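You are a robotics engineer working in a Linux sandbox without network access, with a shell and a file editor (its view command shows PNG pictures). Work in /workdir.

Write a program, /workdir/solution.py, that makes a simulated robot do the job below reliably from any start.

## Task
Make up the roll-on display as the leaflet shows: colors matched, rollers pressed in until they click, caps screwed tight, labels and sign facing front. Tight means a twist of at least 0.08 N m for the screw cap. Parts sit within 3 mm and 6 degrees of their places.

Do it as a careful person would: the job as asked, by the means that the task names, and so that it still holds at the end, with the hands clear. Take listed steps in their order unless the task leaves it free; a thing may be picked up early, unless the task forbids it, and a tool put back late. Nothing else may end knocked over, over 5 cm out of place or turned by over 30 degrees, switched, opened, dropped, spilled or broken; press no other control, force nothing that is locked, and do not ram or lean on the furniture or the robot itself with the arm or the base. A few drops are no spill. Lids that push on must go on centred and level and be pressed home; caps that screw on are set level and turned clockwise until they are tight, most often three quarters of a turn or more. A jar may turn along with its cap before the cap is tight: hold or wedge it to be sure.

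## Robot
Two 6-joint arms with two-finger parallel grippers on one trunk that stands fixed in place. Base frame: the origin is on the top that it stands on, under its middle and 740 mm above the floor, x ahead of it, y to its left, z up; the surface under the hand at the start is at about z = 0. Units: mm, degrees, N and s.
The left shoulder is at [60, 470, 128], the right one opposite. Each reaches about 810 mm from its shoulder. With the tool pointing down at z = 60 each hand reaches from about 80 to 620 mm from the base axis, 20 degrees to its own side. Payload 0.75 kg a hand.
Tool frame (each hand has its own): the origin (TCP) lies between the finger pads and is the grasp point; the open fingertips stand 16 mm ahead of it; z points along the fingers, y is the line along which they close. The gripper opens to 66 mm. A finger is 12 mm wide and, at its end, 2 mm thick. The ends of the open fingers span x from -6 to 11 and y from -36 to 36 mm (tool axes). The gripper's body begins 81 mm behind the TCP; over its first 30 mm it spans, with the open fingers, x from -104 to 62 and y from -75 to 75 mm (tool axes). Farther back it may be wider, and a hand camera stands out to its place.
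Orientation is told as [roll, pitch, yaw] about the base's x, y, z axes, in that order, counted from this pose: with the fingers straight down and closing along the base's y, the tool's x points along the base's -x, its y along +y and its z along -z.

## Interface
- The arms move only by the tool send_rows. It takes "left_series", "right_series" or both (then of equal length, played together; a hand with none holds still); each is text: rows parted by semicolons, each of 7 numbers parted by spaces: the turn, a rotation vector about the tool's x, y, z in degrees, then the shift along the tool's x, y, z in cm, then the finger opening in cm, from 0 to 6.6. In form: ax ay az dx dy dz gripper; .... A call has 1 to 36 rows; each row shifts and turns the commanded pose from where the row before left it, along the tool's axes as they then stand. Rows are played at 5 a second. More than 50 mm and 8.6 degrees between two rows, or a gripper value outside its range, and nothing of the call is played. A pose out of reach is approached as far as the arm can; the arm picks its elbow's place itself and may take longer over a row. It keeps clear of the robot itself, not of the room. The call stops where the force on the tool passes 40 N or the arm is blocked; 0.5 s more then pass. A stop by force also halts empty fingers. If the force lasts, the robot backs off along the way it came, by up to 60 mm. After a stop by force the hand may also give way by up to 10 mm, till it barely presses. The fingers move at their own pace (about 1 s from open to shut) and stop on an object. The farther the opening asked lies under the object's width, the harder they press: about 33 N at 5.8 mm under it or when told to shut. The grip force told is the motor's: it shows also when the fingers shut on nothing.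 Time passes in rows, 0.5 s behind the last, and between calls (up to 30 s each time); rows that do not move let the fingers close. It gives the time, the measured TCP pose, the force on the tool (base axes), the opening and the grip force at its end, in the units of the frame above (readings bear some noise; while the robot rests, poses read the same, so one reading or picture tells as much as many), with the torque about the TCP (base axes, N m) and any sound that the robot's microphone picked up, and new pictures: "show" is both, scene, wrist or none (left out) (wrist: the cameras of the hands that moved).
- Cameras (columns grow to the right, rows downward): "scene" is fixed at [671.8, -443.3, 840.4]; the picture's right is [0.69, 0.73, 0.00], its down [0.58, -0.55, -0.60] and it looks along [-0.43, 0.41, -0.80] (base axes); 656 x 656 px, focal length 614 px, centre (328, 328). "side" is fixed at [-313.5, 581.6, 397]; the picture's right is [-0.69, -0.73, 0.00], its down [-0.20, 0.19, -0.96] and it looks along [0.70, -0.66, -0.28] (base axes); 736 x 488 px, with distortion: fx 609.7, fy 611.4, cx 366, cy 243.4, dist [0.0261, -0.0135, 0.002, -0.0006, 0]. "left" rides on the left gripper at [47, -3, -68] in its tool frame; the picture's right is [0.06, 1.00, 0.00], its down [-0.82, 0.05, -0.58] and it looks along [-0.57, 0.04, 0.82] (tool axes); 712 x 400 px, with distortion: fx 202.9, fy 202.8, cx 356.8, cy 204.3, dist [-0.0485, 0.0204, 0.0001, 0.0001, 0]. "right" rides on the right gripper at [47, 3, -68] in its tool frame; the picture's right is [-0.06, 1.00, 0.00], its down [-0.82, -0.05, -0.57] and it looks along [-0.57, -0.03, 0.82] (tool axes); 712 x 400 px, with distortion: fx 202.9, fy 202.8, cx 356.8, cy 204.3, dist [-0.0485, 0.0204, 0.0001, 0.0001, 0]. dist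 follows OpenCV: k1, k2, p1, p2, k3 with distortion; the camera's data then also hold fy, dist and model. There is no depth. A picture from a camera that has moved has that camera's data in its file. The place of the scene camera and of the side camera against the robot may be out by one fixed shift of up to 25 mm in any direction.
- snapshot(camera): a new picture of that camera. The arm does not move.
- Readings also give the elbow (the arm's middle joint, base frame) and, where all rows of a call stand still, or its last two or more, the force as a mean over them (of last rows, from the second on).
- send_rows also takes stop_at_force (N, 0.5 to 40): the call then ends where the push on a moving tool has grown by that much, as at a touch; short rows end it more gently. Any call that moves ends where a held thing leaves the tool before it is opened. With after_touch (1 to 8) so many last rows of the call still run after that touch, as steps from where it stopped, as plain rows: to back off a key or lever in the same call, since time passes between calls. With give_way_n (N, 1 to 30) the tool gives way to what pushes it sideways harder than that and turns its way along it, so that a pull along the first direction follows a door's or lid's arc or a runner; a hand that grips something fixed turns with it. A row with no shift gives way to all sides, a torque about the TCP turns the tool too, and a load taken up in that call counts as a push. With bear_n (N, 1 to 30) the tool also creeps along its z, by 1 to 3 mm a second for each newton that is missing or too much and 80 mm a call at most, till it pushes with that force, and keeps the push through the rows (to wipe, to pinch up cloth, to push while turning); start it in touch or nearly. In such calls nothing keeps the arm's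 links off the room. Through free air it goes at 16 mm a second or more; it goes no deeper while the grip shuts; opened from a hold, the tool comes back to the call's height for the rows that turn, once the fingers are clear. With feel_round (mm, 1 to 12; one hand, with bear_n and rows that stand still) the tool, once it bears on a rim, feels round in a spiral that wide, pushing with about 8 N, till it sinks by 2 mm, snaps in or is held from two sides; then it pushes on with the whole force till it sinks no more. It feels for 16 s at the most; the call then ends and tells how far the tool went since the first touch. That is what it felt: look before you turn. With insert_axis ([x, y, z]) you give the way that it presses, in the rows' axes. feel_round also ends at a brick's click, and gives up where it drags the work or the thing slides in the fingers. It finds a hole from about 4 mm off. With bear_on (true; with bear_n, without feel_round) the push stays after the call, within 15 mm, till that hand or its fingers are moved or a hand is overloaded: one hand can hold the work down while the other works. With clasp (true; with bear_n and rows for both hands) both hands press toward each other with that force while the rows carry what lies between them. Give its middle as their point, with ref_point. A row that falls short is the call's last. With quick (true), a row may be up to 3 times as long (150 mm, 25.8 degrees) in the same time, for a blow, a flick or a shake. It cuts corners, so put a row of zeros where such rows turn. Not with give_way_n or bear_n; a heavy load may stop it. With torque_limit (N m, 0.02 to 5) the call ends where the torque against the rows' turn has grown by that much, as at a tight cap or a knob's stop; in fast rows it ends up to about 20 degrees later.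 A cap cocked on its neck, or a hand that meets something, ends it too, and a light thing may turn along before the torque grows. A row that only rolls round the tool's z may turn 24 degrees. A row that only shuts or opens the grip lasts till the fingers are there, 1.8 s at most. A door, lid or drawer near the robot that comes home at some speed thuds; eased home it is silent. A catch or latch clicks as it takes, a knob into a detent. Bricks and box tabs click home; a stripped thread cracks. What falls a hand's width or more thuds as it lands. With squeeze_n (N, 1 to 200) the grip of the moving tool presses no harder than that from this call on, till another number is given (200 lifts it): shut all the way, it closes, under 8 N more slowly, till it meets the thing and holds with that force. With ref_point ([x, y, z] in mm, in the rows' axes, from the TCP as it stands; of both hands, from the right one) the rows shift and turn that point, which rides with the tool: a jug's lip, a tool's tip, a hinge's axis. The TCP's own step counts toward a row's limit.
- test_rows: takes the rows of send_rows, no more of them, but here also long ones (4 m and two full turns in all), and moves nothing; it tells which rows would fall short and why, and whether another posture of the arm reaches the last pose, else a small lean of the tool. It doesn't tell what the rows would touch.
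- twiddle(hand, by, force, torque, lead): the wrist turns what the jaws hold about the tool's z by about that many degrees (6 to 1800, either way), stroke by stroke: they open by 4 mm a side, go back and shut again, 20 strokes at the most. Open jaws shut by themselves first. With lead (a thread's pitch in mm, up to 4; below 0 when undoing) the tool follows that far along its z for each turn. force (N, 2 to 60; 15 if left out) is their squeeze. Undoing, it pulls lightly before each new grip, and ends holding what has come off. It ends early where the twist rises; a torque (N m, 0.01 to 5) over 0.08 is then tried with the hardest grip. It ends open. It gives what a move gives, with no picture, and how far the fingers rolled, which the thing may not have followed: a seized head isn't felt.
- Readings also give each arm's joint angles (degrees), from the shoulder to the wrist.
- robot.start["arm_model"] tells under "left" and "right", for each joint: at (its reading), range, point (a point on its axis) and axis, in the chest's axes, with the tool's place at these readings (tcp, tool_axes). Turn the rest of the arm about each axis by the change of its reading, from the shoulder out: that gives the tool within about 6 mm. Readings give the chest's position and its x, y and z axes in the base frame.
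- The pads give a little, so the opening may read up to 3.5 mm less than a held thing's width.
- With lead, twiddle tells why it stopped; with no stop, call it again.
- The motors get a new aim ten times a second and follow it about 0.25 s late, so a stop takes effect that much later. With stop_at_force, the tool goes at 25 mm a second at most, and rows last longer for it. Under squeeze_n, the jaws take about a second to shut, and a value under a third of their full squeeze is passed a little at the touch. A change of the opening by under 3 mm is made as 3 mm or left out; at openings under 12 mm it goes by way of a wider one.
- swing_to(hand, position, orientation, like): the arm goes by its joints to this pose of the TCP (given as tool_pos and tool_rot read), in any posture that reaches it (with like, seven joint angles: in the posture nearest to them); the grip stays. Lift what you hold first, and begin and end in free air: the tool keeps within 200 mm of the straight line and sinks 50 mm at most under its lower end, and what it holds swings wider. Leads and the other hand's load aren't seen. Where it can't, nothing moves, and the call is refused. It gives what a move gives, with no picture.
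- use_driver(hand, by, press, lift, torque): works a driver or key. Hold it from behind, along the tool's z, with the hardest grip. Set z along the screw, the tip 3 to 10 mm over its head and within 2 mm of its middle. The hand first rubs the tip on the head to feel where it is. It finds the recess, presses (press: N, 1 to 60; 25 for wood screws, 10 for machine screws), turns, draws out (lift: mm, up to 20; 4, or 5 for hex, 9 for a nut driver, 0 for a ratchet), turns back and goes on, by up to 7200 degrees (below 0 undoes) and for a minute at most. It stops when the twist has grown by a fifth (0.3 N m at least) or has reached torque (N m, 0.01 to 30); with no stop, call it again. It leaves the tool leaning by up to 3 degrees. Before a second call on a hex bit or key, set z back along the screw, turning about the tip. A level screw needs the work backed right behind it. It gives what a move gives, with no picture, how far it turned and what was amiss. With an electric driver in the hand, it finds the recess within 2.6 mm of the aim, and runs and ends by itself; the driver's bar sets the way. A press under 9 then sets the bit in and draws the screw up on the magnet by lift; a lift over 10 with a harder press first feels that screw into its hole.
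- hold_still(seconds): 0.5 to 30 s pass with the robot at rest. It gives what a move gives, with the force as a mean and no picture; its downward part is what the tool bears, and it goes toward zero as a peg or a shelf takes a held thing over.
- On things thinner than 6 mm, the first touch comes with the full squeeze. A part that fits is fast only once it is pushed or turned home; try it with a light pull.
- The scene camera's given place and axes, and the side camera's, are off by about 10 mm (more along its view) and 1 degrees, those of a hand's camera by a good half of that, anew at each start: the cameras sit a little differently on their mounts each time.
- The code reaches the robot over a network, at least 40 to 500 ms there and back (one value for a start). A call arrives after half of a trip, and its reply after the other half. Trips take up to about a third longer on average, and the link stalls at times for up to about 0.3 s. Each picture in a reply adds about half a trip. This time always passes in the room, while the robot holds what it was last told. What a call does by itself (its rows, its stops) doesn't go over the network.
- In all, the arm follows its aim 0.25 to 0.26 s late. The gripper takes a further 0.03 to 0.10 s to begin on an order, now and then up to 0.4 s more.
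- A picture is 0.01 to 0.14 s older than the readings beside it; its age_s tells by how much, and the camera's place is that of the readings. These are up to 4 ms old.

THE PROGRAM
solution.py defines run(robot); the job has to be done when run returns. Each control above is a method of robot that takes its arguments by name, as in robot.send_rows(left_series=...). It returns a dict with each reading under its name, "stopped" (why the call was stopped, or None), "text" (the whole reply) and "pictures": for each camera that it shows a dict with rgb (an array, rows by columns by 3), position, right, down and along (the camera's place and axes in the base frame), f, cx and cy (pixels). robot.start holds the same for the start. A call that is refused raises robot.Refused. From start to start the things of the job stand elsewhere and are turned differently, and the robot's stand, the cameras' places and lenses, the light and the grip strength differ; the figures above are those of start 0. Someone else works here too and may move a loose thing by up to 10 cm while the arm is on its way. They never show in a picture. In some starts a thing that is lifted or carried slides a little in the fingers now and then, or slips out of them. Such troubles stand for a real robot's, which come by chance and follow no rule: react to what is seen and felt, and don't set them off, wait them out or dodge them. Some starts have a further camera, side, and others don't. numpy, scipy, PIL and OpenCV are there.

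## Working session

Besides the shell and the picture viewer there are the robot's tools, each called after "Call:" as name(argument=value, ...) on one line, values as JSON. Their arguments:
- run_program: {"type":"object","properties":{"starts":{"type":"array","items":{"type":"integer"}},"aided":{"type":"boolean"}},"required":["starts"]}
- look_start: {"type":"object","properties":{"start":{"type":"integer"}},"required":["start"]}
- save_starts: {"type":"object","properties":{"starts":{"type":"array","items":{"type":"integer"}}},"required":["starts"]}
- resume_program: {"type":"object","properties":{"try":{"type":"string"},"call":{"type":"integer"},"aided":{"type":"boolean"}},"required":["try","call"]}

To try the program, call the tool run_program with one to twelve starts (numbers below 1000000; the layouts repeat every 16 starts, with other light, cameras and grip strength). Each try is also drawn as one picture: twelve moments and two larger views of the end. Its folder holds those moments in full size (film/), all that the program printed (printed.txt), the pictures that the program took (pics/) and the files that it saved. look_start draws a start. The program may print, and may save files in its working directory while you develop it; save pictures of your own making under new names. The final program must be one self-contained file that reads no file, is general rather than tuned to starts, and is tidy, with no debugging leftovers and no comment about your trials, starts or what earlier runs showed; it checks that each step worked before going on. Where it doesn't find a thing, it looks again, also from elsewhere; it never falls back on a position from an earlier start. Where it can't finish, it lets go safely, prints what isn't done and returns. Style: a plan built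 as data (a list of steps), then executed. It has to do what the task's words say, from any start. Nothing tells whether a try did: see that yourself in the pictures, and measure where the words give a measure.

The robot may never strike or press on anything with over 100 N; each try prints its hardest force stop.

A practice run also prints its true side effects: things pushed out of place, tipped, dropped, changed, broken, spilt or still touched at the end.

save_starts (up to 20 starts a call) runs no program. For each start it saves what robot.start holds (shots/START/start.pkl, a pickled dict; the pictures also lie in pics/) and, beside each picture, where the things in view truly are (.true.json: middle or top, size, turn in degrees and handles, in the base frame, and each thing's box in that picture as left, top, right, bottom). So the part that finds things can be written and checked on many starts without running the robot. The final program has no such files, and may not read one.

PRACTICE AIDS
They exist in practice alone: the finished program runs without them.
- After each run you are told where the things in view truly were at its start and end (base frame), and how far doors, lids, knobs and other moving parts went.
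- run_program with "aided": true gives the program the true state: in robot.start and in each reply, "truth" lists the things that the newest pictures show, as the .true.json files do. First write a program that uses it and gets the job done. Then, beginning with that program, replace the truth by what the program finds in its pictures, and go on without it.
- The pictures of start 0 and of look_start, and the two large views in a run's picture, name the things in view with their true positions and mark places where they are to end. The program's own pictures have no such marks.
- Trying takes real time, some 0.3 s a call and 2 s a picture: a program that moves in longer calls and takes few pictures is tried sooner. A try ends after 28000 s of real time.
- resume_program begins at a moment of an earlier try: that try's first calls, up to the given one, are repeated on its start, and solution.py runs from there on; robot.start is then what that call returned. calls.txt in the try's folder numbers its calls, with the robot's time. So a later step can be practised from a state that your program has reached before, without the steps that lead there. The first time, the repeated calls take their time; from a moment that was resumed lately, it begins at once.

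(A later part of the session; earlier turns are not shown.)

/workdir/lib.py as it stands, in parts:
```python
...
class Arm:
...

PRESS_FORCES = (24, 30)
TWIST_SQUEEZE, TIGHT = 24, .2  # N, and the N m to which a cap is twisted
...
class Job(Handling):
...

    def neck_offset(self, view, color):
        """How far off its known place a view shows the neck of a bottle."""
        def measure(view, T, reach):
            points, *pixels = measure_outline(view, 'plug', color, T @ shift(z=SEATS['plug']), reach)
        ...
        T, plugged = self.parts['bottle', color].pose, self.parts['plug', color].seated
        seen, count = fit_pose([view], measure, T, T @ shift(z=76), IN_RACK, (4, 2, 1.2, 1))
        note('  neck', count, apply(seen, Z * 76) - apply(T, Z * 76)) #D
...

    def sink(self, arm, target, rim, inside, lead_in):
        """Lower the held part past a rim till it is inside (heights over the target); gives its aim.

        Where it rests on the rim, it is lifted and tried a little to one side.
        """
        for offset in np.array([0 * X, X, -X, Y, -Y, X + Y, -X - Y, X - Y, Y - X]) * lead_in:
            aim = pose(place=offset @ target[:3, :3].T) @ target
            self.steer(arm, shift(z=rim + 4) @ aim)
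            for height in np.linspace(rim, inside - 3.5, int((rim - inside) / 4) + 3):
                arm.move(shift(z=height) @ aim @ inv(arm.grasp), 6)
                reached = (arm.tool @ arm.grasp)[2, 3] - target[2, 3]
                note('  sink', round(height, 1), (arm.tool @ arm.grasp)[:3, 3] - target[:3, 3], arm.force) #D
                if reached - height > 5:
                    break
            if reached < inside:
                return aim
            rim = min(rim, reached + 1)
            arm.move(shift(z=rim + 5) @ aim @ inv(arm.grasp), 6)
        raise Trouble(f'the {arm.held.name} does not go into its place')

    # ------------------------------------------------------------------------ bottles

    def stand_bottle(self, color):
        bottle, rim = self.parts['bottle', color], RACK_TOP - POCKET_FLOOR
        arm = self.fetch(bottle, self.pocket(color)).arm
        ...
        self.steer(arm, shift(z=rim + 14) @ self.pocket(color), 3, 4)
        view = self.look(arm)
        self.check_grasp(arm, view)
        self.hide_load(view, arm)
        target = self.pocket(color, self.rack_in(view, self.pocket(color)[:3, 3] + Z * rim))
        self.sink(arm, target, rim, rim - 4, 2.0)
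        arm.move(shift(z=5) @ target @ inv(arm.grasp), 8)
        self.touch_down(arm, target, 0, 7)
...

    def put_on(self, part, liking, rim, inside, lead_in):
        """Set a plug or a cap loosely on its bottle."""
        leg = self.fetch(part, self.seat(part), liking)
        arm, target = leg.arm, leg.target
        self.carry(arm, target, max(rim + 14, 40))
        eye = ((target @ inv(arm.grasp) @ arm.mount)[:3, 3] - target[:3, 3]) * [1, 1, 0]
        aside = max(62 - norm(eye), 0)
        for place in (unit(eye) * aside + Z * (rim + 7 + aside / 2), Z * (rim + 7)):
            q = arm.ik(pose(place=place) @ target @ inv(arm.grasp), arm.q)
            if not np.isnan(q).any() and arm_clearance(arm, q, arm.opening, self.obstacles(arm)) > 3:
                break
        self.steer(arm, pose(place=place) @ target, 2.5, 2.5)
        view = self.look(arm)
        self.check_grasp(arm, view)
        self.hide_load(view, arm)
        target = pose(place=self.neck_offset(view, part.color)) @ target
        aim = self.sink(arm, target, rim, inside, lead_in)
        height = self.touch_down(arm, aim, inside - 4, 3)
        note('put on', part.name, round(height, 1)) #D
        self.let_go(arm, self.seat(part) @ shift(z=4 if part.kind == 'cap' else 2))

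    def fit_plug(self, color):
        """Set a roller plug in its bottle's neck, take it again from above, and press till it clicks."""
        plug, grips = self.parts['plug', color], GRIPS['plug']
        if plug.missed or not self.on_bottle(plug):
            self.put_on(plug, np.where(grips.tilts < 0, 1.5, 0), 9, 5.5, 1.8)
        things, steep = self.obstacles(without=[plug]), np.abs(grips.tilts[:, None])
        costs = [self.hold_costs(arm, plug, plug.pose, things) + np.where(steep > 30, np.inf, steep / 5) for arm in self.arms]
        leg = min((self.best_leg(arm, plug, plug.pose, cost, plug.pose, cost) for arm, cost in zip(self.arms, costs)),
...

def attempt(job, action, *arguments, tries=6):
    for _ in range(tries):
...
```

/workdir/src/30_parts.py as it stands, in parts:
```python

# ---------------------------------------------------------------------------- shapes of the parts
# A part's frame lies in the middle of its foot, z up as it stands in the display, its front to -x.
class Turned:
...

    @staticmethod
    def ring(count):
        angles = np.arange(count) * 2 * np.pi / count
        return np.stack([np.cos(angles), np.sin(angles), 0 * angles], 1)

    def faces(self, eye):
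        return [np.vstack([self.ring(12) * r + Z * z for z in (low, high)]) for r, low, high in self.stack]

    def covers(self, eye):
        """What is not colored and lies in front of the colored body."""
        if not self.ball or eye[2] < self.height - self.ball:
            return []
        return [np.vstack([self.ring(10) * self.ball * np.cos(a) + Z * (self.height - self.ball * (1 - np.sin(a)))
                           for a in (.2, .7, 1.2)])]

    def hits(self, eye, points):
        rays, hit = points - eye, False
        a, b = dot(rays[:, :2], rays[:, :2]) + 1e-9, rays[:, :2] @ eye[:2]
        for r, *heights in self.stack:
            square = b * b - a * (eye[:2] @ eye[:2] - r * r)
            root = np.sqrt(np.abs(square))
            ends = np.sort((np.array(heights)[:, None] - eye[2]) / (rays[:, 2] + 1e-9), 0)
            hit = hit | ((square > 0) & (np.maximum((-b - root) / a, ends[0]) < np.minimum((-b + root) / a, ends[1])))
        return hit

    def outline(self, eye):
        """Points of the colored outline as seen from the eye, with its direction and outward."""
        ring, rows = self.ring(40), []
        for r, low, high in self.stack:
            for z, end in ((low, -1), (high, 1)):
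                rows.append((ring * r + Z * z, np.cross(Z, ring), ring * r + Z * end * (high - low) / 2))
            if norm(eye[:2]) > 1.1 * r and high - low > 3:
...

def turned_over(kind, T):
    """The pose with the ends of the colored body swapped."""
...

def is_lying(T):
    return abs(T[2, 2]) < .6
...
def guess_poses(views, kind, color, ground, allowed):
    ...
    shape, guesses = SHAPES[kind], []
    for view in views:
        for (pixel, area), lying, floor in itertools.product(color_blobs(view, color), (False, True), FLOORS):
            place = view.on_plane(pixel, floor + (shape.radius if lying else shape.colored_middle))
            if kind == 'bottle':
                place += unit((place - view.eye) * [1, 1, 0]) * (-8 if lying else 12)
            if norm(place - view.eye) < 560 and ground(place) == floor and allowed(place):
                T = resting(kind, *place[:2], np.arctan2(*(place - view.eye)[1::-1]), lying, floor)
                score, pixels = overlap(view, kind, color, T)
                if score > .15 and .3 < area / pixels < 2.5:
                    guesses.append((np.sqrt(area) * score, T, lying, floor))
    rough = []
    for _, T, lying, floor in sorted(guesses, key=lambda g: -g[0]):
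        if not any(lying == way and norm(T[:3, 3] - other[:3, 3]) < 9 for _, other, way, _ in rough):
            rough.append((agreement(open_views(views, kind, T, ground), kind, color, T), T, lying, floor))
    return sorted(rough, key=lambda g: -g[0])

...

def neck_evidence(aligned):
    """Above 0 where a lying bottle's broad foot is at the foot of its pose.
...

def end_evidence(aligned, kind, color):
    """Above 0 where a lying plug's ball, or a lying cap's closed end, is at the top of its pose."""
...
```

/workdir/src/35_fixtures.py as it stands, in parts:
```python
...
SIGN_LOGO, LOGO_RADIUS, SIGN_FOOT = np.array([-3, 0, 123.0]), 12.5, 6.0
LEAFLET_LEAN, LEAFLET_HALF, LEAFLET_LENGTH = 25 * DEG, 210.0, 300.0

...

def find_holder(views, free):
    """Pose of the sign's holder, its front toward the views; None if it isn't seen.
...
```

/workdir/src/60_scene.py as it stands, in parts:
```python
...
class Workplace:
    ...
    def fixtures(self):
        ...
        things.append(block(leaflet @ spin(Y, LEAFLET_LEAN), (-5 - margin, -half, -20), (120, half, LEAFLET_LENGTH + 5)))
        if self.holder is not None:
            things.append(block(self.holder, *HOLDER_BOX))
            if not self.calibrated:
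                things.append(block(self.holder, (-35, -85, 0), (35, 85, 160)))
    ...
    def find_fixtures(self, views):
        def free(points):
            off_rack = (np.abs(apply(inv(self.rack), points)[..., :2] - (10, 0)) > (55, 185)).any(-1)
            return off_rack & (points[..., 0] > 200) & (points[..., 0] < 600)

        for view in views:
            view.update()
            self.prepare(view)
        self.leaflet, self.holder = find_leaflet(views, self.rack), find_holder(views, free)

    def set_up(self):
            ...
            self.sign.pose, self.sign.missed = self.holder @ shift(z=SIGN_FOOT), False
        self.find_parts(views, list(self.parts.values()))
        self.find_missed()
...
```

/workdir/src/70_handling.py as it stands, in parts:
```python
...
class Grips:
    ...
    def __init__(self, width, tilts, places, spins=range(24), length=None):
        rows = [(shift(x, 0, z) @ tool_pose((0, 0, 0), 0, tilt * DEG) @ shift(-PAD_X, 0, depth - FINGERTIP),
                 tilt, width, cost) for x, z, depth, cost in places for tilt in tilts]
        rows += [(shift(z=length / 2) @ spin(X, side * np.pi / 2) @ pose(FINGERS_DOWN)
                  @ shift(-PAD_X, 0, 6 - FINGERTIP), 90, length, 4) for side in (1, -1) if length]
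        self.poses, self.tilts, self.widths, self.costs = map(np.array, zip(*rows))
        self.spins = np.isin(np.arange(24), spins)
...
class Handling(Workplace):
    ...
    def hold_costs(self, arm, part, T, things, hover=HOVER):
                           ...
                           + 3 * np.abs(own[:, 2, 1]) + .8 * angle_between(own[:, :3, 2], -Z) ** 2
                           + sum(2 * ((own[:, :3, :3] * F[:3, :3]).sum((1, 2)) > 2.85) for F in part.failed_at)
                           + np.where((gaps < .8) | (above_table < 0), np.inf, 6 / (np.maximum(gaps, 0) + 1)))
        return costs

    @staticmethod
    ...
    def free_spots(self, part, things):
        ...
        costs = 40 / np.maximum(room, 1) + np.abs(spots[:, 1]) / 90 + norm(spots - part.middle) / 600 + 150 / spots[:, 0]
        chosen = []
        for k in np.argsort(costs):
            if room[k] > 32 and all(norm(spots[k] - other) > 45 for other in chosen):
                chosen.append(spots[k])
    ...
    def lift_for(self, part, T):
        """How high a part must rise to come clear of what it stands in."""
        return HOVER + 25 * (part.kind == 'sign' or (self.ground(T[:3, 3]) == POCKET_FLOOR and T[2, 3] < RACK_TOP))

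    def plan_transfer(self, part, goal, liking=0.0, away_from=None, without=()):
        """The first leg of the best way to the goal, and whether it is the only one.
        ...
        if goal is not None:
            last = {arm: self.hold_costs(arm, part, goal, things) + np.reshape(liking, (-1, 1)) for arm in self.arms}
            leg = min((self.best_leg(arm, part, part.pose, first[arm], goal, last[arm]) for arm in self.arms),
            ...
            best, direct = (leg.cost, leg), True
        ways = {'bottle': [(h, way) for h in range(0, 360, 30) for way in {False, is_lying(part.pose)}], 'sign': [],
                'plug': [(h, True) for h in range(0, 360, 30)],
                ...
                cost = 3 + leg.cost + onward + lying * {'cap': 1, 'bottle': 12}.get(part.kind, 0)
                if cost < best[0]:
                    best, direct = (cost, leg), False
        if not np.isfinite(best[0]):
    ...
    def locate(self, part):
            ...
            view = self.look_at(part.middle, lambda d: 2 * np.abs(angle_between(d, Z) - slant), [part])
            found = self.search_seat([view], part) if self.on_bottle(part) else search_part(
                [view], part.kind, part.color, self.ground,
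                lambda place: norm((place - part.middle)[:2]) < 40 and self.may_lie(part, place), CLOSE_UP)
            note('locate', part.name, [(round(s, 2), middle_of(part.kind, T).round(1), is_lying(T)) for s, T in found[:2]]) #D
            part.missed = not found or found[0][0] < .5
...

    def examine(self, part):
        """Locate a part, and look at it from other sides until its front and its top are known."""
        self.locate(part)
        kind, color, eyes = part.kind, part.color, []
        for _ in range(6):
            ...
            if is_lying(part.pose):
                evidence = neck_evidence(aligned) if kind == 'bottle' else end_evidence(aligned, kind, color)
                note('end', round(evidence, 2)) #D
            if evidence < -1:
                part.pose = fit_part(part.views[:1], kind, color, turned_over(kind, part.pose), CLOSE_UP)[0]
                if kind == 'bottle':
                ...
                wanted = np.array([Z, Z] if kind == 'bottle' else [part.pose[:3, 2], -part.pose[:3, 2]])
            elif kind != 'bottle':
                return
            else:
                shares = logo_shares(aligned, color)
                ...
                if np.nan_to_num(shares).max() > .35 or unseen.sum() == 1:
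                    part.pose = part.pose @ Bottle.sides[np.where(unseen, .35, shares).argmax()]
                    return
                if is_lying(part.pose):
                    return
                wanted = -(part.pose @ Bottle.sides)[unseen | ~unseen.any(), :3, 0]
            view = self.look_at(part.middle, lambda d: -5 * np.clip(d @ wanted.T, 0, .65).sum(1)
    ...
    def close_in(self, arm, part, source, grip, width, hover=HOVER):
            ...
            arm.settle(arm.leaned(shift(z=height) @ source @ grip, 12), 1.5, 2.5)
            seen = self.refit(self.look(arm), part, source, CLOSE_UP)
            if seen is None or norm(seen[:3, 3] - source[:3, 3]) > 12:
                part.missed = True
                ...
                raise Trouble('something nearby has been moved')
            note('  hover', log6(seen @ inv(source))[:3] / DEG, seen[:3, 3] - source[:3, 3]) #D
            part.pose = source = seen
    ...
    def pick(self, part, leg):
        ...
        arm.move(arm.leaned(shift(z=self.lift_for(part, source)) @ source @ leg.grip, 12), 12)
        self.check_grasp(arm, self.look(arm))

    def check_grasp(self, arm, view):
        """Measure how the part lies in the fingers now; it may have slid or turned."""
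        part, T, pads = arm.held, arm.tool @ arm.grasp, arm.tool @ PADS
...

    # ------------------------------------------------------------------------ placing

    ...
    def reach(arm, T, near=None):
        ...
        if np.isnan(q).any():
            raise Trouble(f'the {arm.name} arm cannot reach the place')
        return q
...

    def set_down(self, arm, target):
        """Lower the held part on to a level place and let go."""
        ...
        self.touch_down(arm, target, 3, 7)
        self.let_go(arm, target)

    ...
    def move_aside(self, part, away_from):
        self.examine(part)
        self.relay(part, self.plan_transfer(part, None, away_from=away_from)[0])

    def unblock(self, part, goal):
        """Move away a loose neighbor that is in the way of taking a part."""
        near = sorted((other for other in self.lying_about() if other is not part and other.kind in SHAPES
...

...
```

```bash
cd /workdir && cat > p1.py <<'E'
from ed import *
between('30_parts.py',"def turned_over(kind, T):","def is_lying",'''def turned_round(kind, T):
    """The pose of a lying part with the ends of its colored body swapped."""
    middle = pose(place=apply(T, Z * SHAPES[kind].colored_middle))
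    return middle @ spin(Z, np.pi) @ inv(middle) @ T


''')
between('30_parts.py',"def neck_evidence","# ------------" if False else None,'''def foot_evidence(view, kind, color, T):
    """How much a view speaks for a lying part's foot being at the foot of a pose."""
    eye = apply(inv(T), view.eye)
    size = min(view.focal[0] / norm(eye), 1.6) ** 2
    if kind == 'plug':  # a thin stem here, and a shiny ball at the other end
        T = fit_part([view], kind, color, T, CLOSE_UP)[0]
        ball = apply(T, np.vstack([Turned.ring(8) * r + Z * z for r in (1, 3) for z in (22.5, 24.5)]))
        return size * (overlap(view, kind, color, T)[0] / .15 + (view.classes_of(ball) == PALE).mean())
    if kind == 'bottle':  # broad glass here, darker and redder than the table beside the neck
        corners = apply(T, np.vstack([apply(side, [(-15, y, z) for y in (-12.5, 12.5) for z in (3, 5, 7, 9)])
                                      for side in Bottle.sides]))
        corners = corners[corners[:, 2] > T[2, 3] + 14]
        if abs(unit(eye - Z * Bottle.colored_middle)[2]) > .4 or (view.classes_of(corners) == HIDDEN).any():
            return np.nan
        red, green, blue = np.median(view.colors_at(view.project(corners)), 0) + 5
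        return 3.5 * (red - green) / (abs(red - blue) + 8) - np.log(green)
    disc = apply(T, np.vstack([Turned.ring(16) * r for r in (3, 6, 9)]))  # a cap is open, and so darker, here
    rim = apply(T, Turned.ring(24) * 12.4)
    if unit(eye)[2] > -.35 or (view.classes_of(rim) == color).mean() < .6 or (view.classes_of(disc) == HIDDEN).any():
        return 0.0
    inner, outer = (view.colors_at(view.project(points)).max(1) for points in (disc, rim))
    return size * np.clip((.8 - np.percentile(inner, 35) / np.median(outer)) / .15, -1, 1)


def end_evidence(aligned, kind, color):
    """Above 1 where a lying part clearly lies as its pose says, below -1 where it lies the other way."""
    return np.nansum([foot_evidence(view, kind, color, T) - foot_evidence(view, kind, color, turned_round(kind, T))
                      for view, T in aligned])
''')
sub('70_handling.py',"neck_evidence(aligned) if kind == 'bottle' else end_evidence(aligned, kind, color)","end_evidence(aligned, kind, color)")
sub('70_handling.py',"turned_over(kind, part.pose)","turned_round(kind, part.pose)")
sub('70_handling.py','''        """Locate a part, and look at it from other sides until its front and its top are known."""
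        self.locate(part)
''','''        """Locate a part and look round it till its top is known; tells whether its front is known too."""
        if part.kind == 'sign':
            return self.locate_sign()
        self.locate(part)
''')
sub('70_handling.py','''            elif kind != 'bottle':
                return
''','''            elif kind != 'bottle':
                return True
''')
sub('70_handling.py','''.argmax()]
                    return
                if is_lying(part.pose):
                    return
''','''.argmax()]
                    return True
                if is_lying(part.pose):
                    return False
''')
between('70_handling.py',"            found = self.search_seat([view], part) if self.on_bottle","            note('locate'",'''            found = sorted(self.search_seat([view], part) + search_part(
                [view], part.kind, part.color, self.ground,
                lambda place: norm((place - part.middle)[:2]) < 40 and self.may_lie(part, place), CLOSE_UP),
                key=lambda option: -option[0])
''')
sub('70_handling.py',"    def examine(self, part):",'''    def locate_sign(self):
        """Find the sign's exact pose, in its holder or in the rack, from two sides of its front."""
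        sign = self.sign
        for attempt in range(3):
            if sign.pose is not None:
                views = [self.look_at(apply(sign.pose, Z * 85), lambda d: 5 * angle_between(d, sign.pose[:3, :3] @ way),
                                      [sign], distances=(170, 210)) for way in ((-1, .6, .7), (-1, -.3, .7))]
                seen = search_sign(views, sign.pose)
                note('sign', None if seen is None else log6(inv(sign.pose) @ seen) / ([DEG] * 3 + [1] * 3)) #D
                if seen is not None:
                    sign.pose, sign.missed = seen, False
                    return True
            if attempt == 0 and sign.pose is not None:
                sign.pose = sign.pose @ spin(Z, np.pi)
            else:
                self.find_sign([view for arm in self.arms for view in self.survey(arm, SURVEY + SECOND_SURVEY, self.look)])
        raise Trouble('the sign is not to be found')

    def examine(self, part):''')
sub('60_scene.py','''        def free(points):
            off_rack = (np.abs(apply(inv(self.rack), points)[..., :2] - (10, 0)) > (55, 185)).any(-1)
            return off_rack & (points[..., 0] > 200) & (points[..., 0] < 600)

        for view in views:
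            view.update()
            self.prepare(view)
        self.leaflet, self.holder = find_leaflet(views, self.rack), find_holder(views, free)
''','''        for view in views:
            view.update()
            self.prepare(view)
        self.leaflet = find_leaflet(views, self.rack)
        self.find_sign(views)

    def find_sign(self, views):
        def free(points):
            off_rack = (np.abs(apply(inv(self.rack), points)[..., :2] - (10, 0)) > (55, 185)).any(-1)
            return off_rack & (points[..., 0] > 200) & (points[..., 0] < 600)

        self.holder = find_holder(views, free)
        if self.holder is not None:
            self.sign.pose, self.sign.missed = self.holder @ shift(z=SIGN_FOOT), False
''')
sub('60_scene.py','''        if self.holder is not None:
            self.sign.pose, self.sign.missed = self.holder @ shift(z=SIGN_FOOT), False
        self.find_parts(''','''        self.find_parts(''')
sub('35_fixtures.py',"def find_holder(",'''def search_sign(views, T):
    """The sign's pose near T if the views show its front there, else None."""
    starts = [T @ shift(x, y) for x in (0, -10, 10) for y in (0, -8, 8)]
    options = [fit_sign(views, start, SIGN_AT_REST, start) for start in sorted(starts, key=lambda s: -logo_contrast(views, s))[:3]]
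    seen = max(options, key=lambda option: sum(len(measure_sign(view, option, 1)[0]) for view in views))
    return seen if logo_contrast(views, seen) > .6 else None


def find_holder(''')
sub('35_fixtures.py',"LEAFLET_LEAN,","SIGN_AT_REST = np.array([.5 * DEG, 2 * DEG, 4 * DEG, 6, 6, 1.5])\nLEAFLET_LEAN,")
# ---- in hand
between('70_handling.py',"    @staticmethod\n    def fit_in_hand","    # ------------------------------------------------------------------------ placing",'''    @staticmethod
    def fit_in_hand(view, part, T, pads):
        """A held part's pose: near T, or wherever it has slid or turned to between the pads."""
        def measure(view, now, reach):
            return joined(measure_outline(view, kind, color, now, reach),
                          *[measure_silhouette(view, SHAPES[kind], now, min(reach, 3))] * (kind in SEATS))

        def score(now):
            return max(overlap(shown, kind, color, now)[0] for shown in views)

        kind, color, half = part.kind, part.color, SHAPES[part.kind].height / 2
        views = [view, view.shaded(pads[:3, 3], color)] if kind in SEATS else [view]
        eye = apply(inv(pads), view.eye)
        seen = fit_pose([view], measure, T, pads @ spin(Y, np.arctan(eye[0] / eye[2])), IN_HAND)[0]
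        note('  held', [round(overlap(shown, kind, color, seen)[0], 2) for shown in views], len(measure(view, seen, 1)[0])) #D
        if score(seen) > .72 and norm(seen[:3, 3] - T[:3, 3]) < 2.5:
            return seen
        options = [(score(seen) + .02, seen)]
        for turn in np.arange(-60, 61, 15) * DEG:
            moves = [pads @ exp6(np.array([0, turn, 0, x * half, 0, z * half])) @ inv(pads) @ T
                     for x in np.linspace(-.8, .8, 9) for z in np.linspace(-.4, 1.1, 11)]
            seen, count = fit_pose([view], measure, max(moves, key=score), pads, SLIPPED, (8, 4, 2, 1, 1))
            if count >= 12 and clearance(np.r_[pads[:3, 3], 0][None], part.blocks(seen)) < 3:
                options.append((score(seen) - .25 * angle_between(seen[:3, 2], T[:3, 2]), seen))
        best, seen = max(options, key=lambda option: option[0])
        note('  SLID', round(best, 2)) #D
        if best < .45:
            raise Trouble(f'the {part.name} is not seen in the fingers')
        return seen

''')
sub('70_handling.py',"            note('  hover'",'''            if height == hover and part.kind != 'sign' and is_lying(seen):
                evidence = end_evidence([(view, seen)], part.kind, part.color)
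                note('  hover end', round(evidence, 1)) #D
                if evidence < -1.3:
                    part.views = [view]
                    raise Trouble(f'the {part.name} lies the other way round')
            note('  hover\'''')
sub('70_handling.py',"            seen = self.refit(self.look(arm), part, source, CLOSE_UP)\n","            view = self.look(arm)\n            seen = self.refit(view, part, source, CLOSE_UP)\n")
# ---- planning
sub('70_handling.py',"6 / (np.maximum(gaps, 0) + 1)))\n","6 / (np.maximum(gaps, 0) + 1))\n                           + np.maximum(4 - base_gap(arm, own) / 4, 0) ** 2 / 3)\n")
sub('70_handling.py',"sum(2 * ((own[:, :3, :3] * F[:3, :3]).sum((1, 2)) > 2.85) for F in part.failed_at)","sum(3 * ((own[:, :3, :3] * F[:3, :3]).sum((1, 2)) > 2.85) for F in part.failed_at)")
between('70_handling.py',"            last = {arm: self.hold_costs(arm, part, goal, things)","        ways = {",'''            last = {arm: self.hold_costs(arm, part, goal, things, self.lift_for(part, goal)) + np.reshape(liking, (-1, 1))
                    for arm in self.arms}
            trial = {arm: costs.copy() for arm, costs in last.items()}
            for _ in range(8):
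                leg = min((self.best_leg(arm, part, part.pose, first[arm], goal, trial[arm]) for arm in self.arms),
                          key=lambda leg: leg.cost)
                if np.isfinite(leg.cost) and self.can_carry(part, leg, things):
                    best, direct = (leg.cost, leg), True
                    break
                trial[leg.arm][leg.number] = np.inf
''')
sub('70_handling.py',"    def plan_transfer(",'''    def can_carry(self, part, leg, things):
        ends = [leg.arm.ik(shift(z=self.lift_for(part, T)) @ T @ leg.grip) for T in (leg.source, leg.target)]
        with contextlib.suppress(NoWay):
            return not np.isnan(ends).any() and self.carrying_route(
                leg.arm, *ends, part, inv(leg.grip), GRIPS[part.kind].widths[leg.number], things)

    def plan_transfer(''')
sub('70_handling.py',"        return HOVER + 25 * (part.kind == 'sign' or (self.ground(T[:3, 3]) == POCKET_FLOOR and T[2, 3] < RACK_TOP))",
 "        return HOVER + 16 * (self.ground(T[:3, 3]) == POCKET_FLOOR and T[2, 3] < RACK_TOP)")
sub('70_handling.py',"                if cost < best[0]:\n","                if cost < best[0] and self.can_carry(part, leg, things):\n")
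sub('70_handling.py',"            if room[k] > 32 and all(","            if room[k] > 32 and off_row[k] and all(")
sub('70_handling.py',"        chosen = []\n","        off_row, chosen = (np.abs(apply(inv(self.rack), spots)[:, :2]) > (100, 250)).any(1), []\n")
sub('70_handling.py','''            self.examine(part)
            try:
                leg, direct = self.plan_transfer(part, goal, liking)
            except NoWay:
                self.unblock(part, goal)
''','''            wanted = goal if self.examine(part) else None
            try:
                leg, direct = self.plan_transfer(part, wanted, liking)
            except NoWay:
                self.unblock(part, wanted)
''')
sub('70_handling.py',"raise Trouble(f'the {arm.name} arm cannot reach the place')","raise NoWay(f'the {arm.name} arm cannot reach the place')")
sub('70_handling.py',"        self.check_grasp(arm, self.look(arm))\n\n    @staticmethod\n    def steer","        view = self.look(arm)\n        self.check_grasp(arm, view)\n        return view\n\n    @staticmethod\n    def steer")
between('70_handling.py',"    def set_down(self, arm, target):","        self.let_go(arm, target)",'''    def set_down(self, arm, target, above=3):
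        """Lower the held part on to a level place, from some height on gently, and let go."""
        self.steer(arm, shift(z=above + 6) @ target, 2.5, 2.5)
        self.touch_down(arm, target, above, 7)
''')
sub('70_handling.py',"(tools[:, 2, 2] < -.5)","(tools[:, 2, 2] < .2)")
sub('70_handling.py',"            self.set_down(arm, target)\n\n    def note_losses","            self.set_down(arm, target, 20)\n\n    def note_losses")
# ---- job
between('80_job.py',"    def neck_offset(","        def measure(view",'''    def neck_offset(self, views, color):
        """How far off its known place some views show the neck of a bottle."""
''')
sub('80_job.py',"fit_pose([view], measure, T, T @ shift(z=76), IN_RACK, (4, 2, 1.2, 1))","fit_pose(views, measure, T, T @ shift(z=76), IN_RACK * [1, 1, 1, .4, .4, .7], (4, 2, 1.2, 1))")
between('80_job.py',"    def sink(","    # ------------------------------------------------------------------------ bottles",'''    def sink(self, arm, target, rim, inside, lead_in):
        """Lower the held part past a rim till it is inside (heights over the target); gives its aim.

        Where it rests on the rim, it is lifted and tried a little aside, first along the line of sight.
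        """
        ahead = unit((target[:3, 3] - (target @ inv(arm.grasp) @ arm.mount)[:3, 3]) * [1, 1, 0])
        for along, across in ((0, 0), (1, 0), (-1, 0), (0, 1), (0, -1), (2, 0), (-2, 0)):
            aim = pose(place=lead_in * (along * ahead + across * np.cross(Z, ahead))) @ target
            self.steer(arm, shift(z=rim + 4) @ aim)
            for height in np.linspace(rim, inside - 3.5, int((rim - inside) / 4) + 3):
                arm.move(shift(z=height) @ aim @ inv(arm.grasp), 6)
                reached = (arm.tool @ arm.grasp)[2, 3] - target[2, 3]
                note('  sink', round(height, 1), (arm.tool @ arm.grasp)[:3, 3] - target[:3, 3], arm.force) #D
                if reached - height > 5:
                    break
            if reached < inside:
                return aim
            note('  MISSED the hole', arm.held.name) #D
            rim = min(rim, max(reached + 2, 9))
            arm.move(shift(z=max(rim, reached) + 7) @ aim @ inv(arm.grasp), 6)
            self.check_grasp(arm, self.look(arm))
        raise Trouble(f'the {arm.held.name} does not go into its place')

''')
between('80_job.py',"    def put_on(","        aim = self.sink(arm, target",'''    def put_on(self, part, liking, rim, inside, lead_in):
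        """Set a plug or a cap loosely on its bottle, whose neck is seen from two places on the way."""
        def first_clear(places):
            for place in places:
                q = arm.ik(pose(place=place) @ tool, arm.ik(tool))
                if not np.isnan(q).any() and arm_clearance(arm, q, arm.opening, self.obstacles(arm)) > 6:
                    break
            return pose(place=place) @ target

        leg = self.fetch(part, self.seat(part), liking)
        arm, target, tool = leg.arm, leg.target, leg.target @ leg.grip
        eye = ((tool @ arm.mount)[:3, 3] - target[:3, 3]) * [1, 1, 0]
        aside = max(62 - norm(eye), 0)
        side = np.cross(Z, unit(eye)) * 45 * (norm(eye) > 75)
        views = [self.carry(arm, first_clear([side + Z * HOVER, Z * HOVER - side, Z * HOVER]), 0)]
        self.hide_load(views[0], arm)
        self.steer(arm, shift(z=HOVER) @ target, 6, 6)
        self.steer(arm, first_clear([unit(eye) * aside + Z * (rim + 7 + aside / 2), Z * (rim + 7)]), 2.5, 2.5)
        views.append(self.look(arm))
        self.check_grasp(arm, views[1])
        self.hide_load(views[1], arm)
        target = pose(place=self.neck_offset(views, part.color)) @ target
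''')
sub('80_job.py',"np.where(grips.tilts < 0, 1.5, 0), 9, 5.5, 1.8)","np.where(grips.tilts < 0, 1.5, 0), 9, 4.4, 1.8)")
sub('80_job.py',"        things, steep = self.obstacles(without=[plug]), np.abs(grips.tilts[:, None])\n","        things, steep = self.obstacles(without=[plug]), np.where(grips.depths < 5, np.abs(grips.tilts), 90)[:, None]\n")
sub('70_handling.py',"tilt, width, cost) for x, z","tilt, depth, width, cost) for x, z")
sub('70_handling.py',"6 - FINGERTIP), 90, length, 4)","6 - FINGERTIP), 90, 6, length, 4)")
sub('70_handling.py',"self.poses, self.tilts, self.widths, self.costs =","self.poses, self.tilts, self.depths, self.widths, self.costs =")
sub('80_job.py',"def attempt(job",'''    # ------------------------------------------------------------------------ the sign

    def watch_sign(self, arm, T, ways):
        """The sign's pose against the rack, as an arm sees it from some directions; None if it isn't there."""
        views = []
        for way in ways:
            view = self.look_at(apply(T, Z * 50), lambda d: 8 * angle_between(d, self.rack[:3, :3] @ way),
                                [self.sign], arm and [arm], (170, 200, 240))
            view.camera = self.rack @ inv(self.rack_in(view, apply(self.rack, (SLOT_X, 0, RACK_TOP)))) @ view.camera
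            view.eye = view.camera[:3, 3]
            views.append(view)
        seen = fit_sign(views, T, SIGN_AT_REST * [5, 1, .5, .6, .6, 3], T @ shift(z=70))
        count = sum(len(measure_sign(view, seen, 1)[0]) for view in views)
        note('watch sign', count, log6(inv(T) @ seen) / ([DEG] * 3 + [1] * 3), logo_contrast(views, seen)); tr(self, 'sign', seen) #D
        return seen if count > 40 else None

    def stand_sign(self):
        goal, rim = self.rack @ shift(SLOT_X, 0, SLOT_FLOOR), RACK_TOP - SLOT_FLOOR
        arm = self.fetch(self.sign, goal).arm
        other = next(other for other in self.arms if other is not arm)
        self.carry(arm, goal, HOVER + 6)
        self.steer(arm, shift(z=rim + 9) @ goal, 1.5, 2)
        seen = self.watch_sign(other, arm.tool @ arm.grasp, SIGN_WAYS * [1, other.side, 1])
        if seen is None:
            raise Trouble('the sign is not seen in the fingers')
        arm.grasp = inv(arm.tool) @ seen
        self.sink(arm, goal, rim, rim - 5, 1.2)
        self.touch_down(arm, goal, rim - 9, 8)
        self.let_go(arm, goal)
        self.park(arm)
        seen = self.watch_sign(other, goal, SIGN_WAYS * [1, other.side, 1])
        self.sign.seated = True


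def attempt(job''')
sub('80_job.py',"PRESS_FORCES =","SLOT_FLOOR = 8.0\nSIGN_WAYS = np.array([(-1, .3, .75), (0, 1, .8)])  # from the front, and along the slot\nPRESS_FORCES =")
sub('80_job.py',"\n\n\n    # ------------------------------------------------------------------------ the sign","\n\n    # ------------------------------------------------------------------------ the sign")
sub('60_scene.py',"[(agreement(views, part.kind, part.color, T), T)] * (count > 15)","") if False else None
E
python3 p1.py && grep -n "turned_over\|neck_evidence" src/*.py; cat > exp/e5.py <<'E'
def run(robot):
    job=Job(Count(robot))
    try:
        job.set_up(); save_state(job,'setup')
        try: job.stand_sign()
        except Trouble as t: P('FAILED',t)
    except Exception: P(traceback.format_exc())
    dump(job)
E
python3 build.py exp/head.py exp/e5.py && python3 -m pyflakes lib.py 2>&1 | head
```

```text
python3.13: No module named pyflakes
```

```bash
cd /workdir && ls && wc -l src/*.py exp/*.py && cat src/10_base.py
```

```text
__pycache__
boxcal.py
build.py
c1.py
c2.py
c3.pkl
c3.py
c4.py
c5.py
cal0.pkl
cal1.pkl
dev.py
dv.py
ed.py
exp
geo.py
k1.py
k2.py
k3.py
k4.py
k5.pkl
k5.py
k6.py
k7.py
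kin0.py
lib.py
montage.py
o.sh
off.py
p1.py
pics
probeS.pkl
rackba.pkl
rackba.py
rect.py
runs
shots
solution.py
src
start0
t1.py
t2.py
t3.py
t4.py
t5.py
t6.py
t7.py
t8.py
t9.py
v
vis0.py
   164 src/10_base.py
   309 src/20_view.py
   323 src/30_parts.py
   126 src/35_fixtures.py
   155 src/40_arm.py
    94 src/50_room.py
   346 src/60_scene.py
   470 src/70_handling.py
   258 src/80_job.py
    49 exp/e1.py
    43 exp/e2.py
    17 exp/e3.py
    11 exp/e4.py
     8 exp/e5.py
     8 exp/g.py
    44 exp/head.py
    23 exp/probe.py
     2 exp/r2.py
     5 exp/res.py
  2455 total
"""Make up the roll-on display: bottles, roller plugs, caps and sign, in the leaflet's order.

Everything is found with the two hand cameras. The rack and the robot's own fingers serve to
calibrate cameras and joints. The job is a list of steps (PLAN), each with its own check.
Lengths are in mm, angles in radians unless a name or comment says degrees.
"""
import contextlib
import copy
import itertools

import cv2
import numpy as np
from scipy.spatial.transform import Rotation

DEG = np.pi / 180
X, Y, Z = np.eye(3)


class Trouble(Exception):
    """A step did not go as planned."""


class NoWay(Trouble):
    """No grip, way or viewpoint was found that fits among the things around."""


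# ---------------------------------------------------------------------------- geometry

def rot(vector):
    vector = np.array(vector, float)
    return Rotation.from_rotvec(vector.reshape(-1, 3)).as_matrix().reshape(vector.shape + (3,))


def pose(turn=np.eye(3), place=(0, 0, 0)):
    turn, place = np.asarray(turn, float), np.asarray(place, float)
    T = np.zeros(np.broadcast_shapes(turn.shape[:-2], place.shape[:-1]) + (4, 4))
    T[..., :3, :3], T[..., :3, 3], T[..., 3, 3] = turn, place, 1
    return T


def shift(x=0.0, y=0.0, z=0.0):
    return pose(place=(x, y, z))


def spin(axis, angle):
    return pose(rot(np.multiply.outer(angle, axis)))


def standing(x, y, yaw=0.0, z=0.0):
    return pose(rot(Z * yaw), (x, y, z))


def inv(T):
    return np.linalg.inv(T)


def exp6(v):
    return pose(rot(v[..., :3]), v[..., 3:6])


def log6(T):
    return np.concatenate([Rotation.from_matrix(T[..., :3, :3]).as_rotvec(), T[..., :3, 3]], -1)


def apply(T, points):
    return np.asarray(points, float) @ np.swapaxes(T[..., :3, :3], -1, -2) + (
        T[:3, 3] if T.ndim == 2 else T[..., None, :3, 3])


def norm(v):
    return np.linalg.norm(v, axis=-1)


def unit(v):
    return v / (norm(v)[..., None] + 1e-12)


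def dot(a, b):
    return (a * b).sum(-1)


def angle_between(a, b):
    return np.arccos(np.clip(dot(unit(a), unit(b)), -1, 1))


def yaw_of(T):
    return np.arctan2(T[1, 0], T[0, 0])


def wrap(angle):
    return (angle + np.pi) % (2 * np.pi) - np.pi


def level_grid(xs, ys, z):
    return np.stack(np.broadcast_arrays(xs[:, None], ys, z), -1).astype(float)


def solve(misfit, start, scale, soft=1.0, rounds=6):
    """Robust Gauss-Newton: the best values, their misfit and their information matrix."""
    v, steps = np.array(start, float), np.diag(np.asarray(scale, float) * 1e-3)
    for _ in range(rounds):
        r = misfit(v)
        J, change = np.stack([misfit(v + step) - r for step in steps], 1) * 1e3, np.zeros(len(v))
        for _ in range(6):
            weighted = J / np.sqrt(1 + ((r + J @ change) / soft) ** 2)[:, None]
            change = -np.linalg.solve(weighted.T @ J + 1e-6 * np.eye(len(v)), weighted.T @ r)
        v += change * scale
        if np.abs(change).max() < .02:
            break
    return v, misfit(v), weighted.T @ J / np.outer(scale, scale)


POSE_SCALE = np.array([.01] * 3 + [1.0] * 3)


# ---------------------------------------------------------------------------- kinematics

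AXES = np.array([Z, Y, Y, Z, Y, Z])
LINKS = np.array([[0, 0, 0], [0, 0, 0], [59.55, 0, 300], [0, 0, 200], [0, 0, 100], [0, 0, 104.75]])
FLANGE, WRIST, FOREARM = 95.0, 199.75, 300.0
UPPER_ARM, CRANK = np.hypot(59.55, 300), np.arctan2(59.55, 300)
JOINT_LOW = np.array([-150, -90, 21, -165, -92, -171]) * DEG
JOINT_HIGH = np.array([150, 66, 168, 165, 120, 171]) * DEG
FINGERS_DOWN = np.diag([-1.0, 1.0, -1.0])


def link_frames(shoulder, q):
    """Frames of the six links and of the tool, for one set of joint angles or many."""
    T, frames = pose(place=shoulder), []
    for j in range(6):
        T = T @ pose(rot(q[..., j, None] * AXES[j]), LINKS[j])
        frames.append(T)
    return np.stack(frames + [T @ shift(z=FLANGE)], -3)


def jacobian(frames):
    axes = np.einsum('jab,jb->ja', frames[:6, :3, :3], AXES)
    return np.vstack([axes.T, np.cross(axes, frames[6, :3, 3] - frames[:6, :3, 3]).T])


def joint_angles(shoulder, T, near=None):
    """Elbow-up joint angles for tool poses; NaN where the wrist is out of reach."""
    wrist = T[..., :3, 3] - WRIST * T[..., :3, 2] - shoulder
    waist, out = np.arctan2(wrist[..., 1], wrist[..., 0]), norm(wrist[..., :2])
    cosine = (dot(wrist, wrist) - UPPER_ARM ** 2 - FOREARM ** 2) / (2 * UPPER_ARM * FOREARM)
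    bend = np.arccos(np.clip(cosine, -1, 1))
    lean = np.arctan2(out, wrist[..., 2]) - np.arctan2(
        FOREARM * np.sin(bend), UPPER_ARM + FOREARM * np.cos(bend))
    M = (spin(Y, -lean - bend) @ spin(Z, -waist) @ T)[..., :3, :3]
    roll = np.arctan2(M[..., 1, 2], M[..., 0, 2])
    side = np.where(np.cos(roll - (0 if near is None else near[..., 3])) < 0, -1, 1)
    q = np.stack([waist, lean - CRANK, bend + CRANK,
                  np.arctan2(side * M[..., 1, 2], side * M[..., 0, 2]),
                  side * np.arccos(np.clip(M[..., 2, 2], -1, 1)),
                  np.arctan2(side * M[..., 2, 1], -side * M[..., 2, 0])], -1)
    if near is not None:
        q = near + wrap(q - near)
    return np.where((np.abs(cosine) <= 1)[..., None], q, np.nan)


def tool_pose(place, yaw=0.0, tilt=0.0, roll=0.0):
    """Fingers down, turned by yaw; tilt swings the fingertips away from the camera's side."""
    return pose(rot(Z * yaw) @ rot(-Y * tilt) @ rot(X * roll) @ FINGERS_DOWN, place)
```

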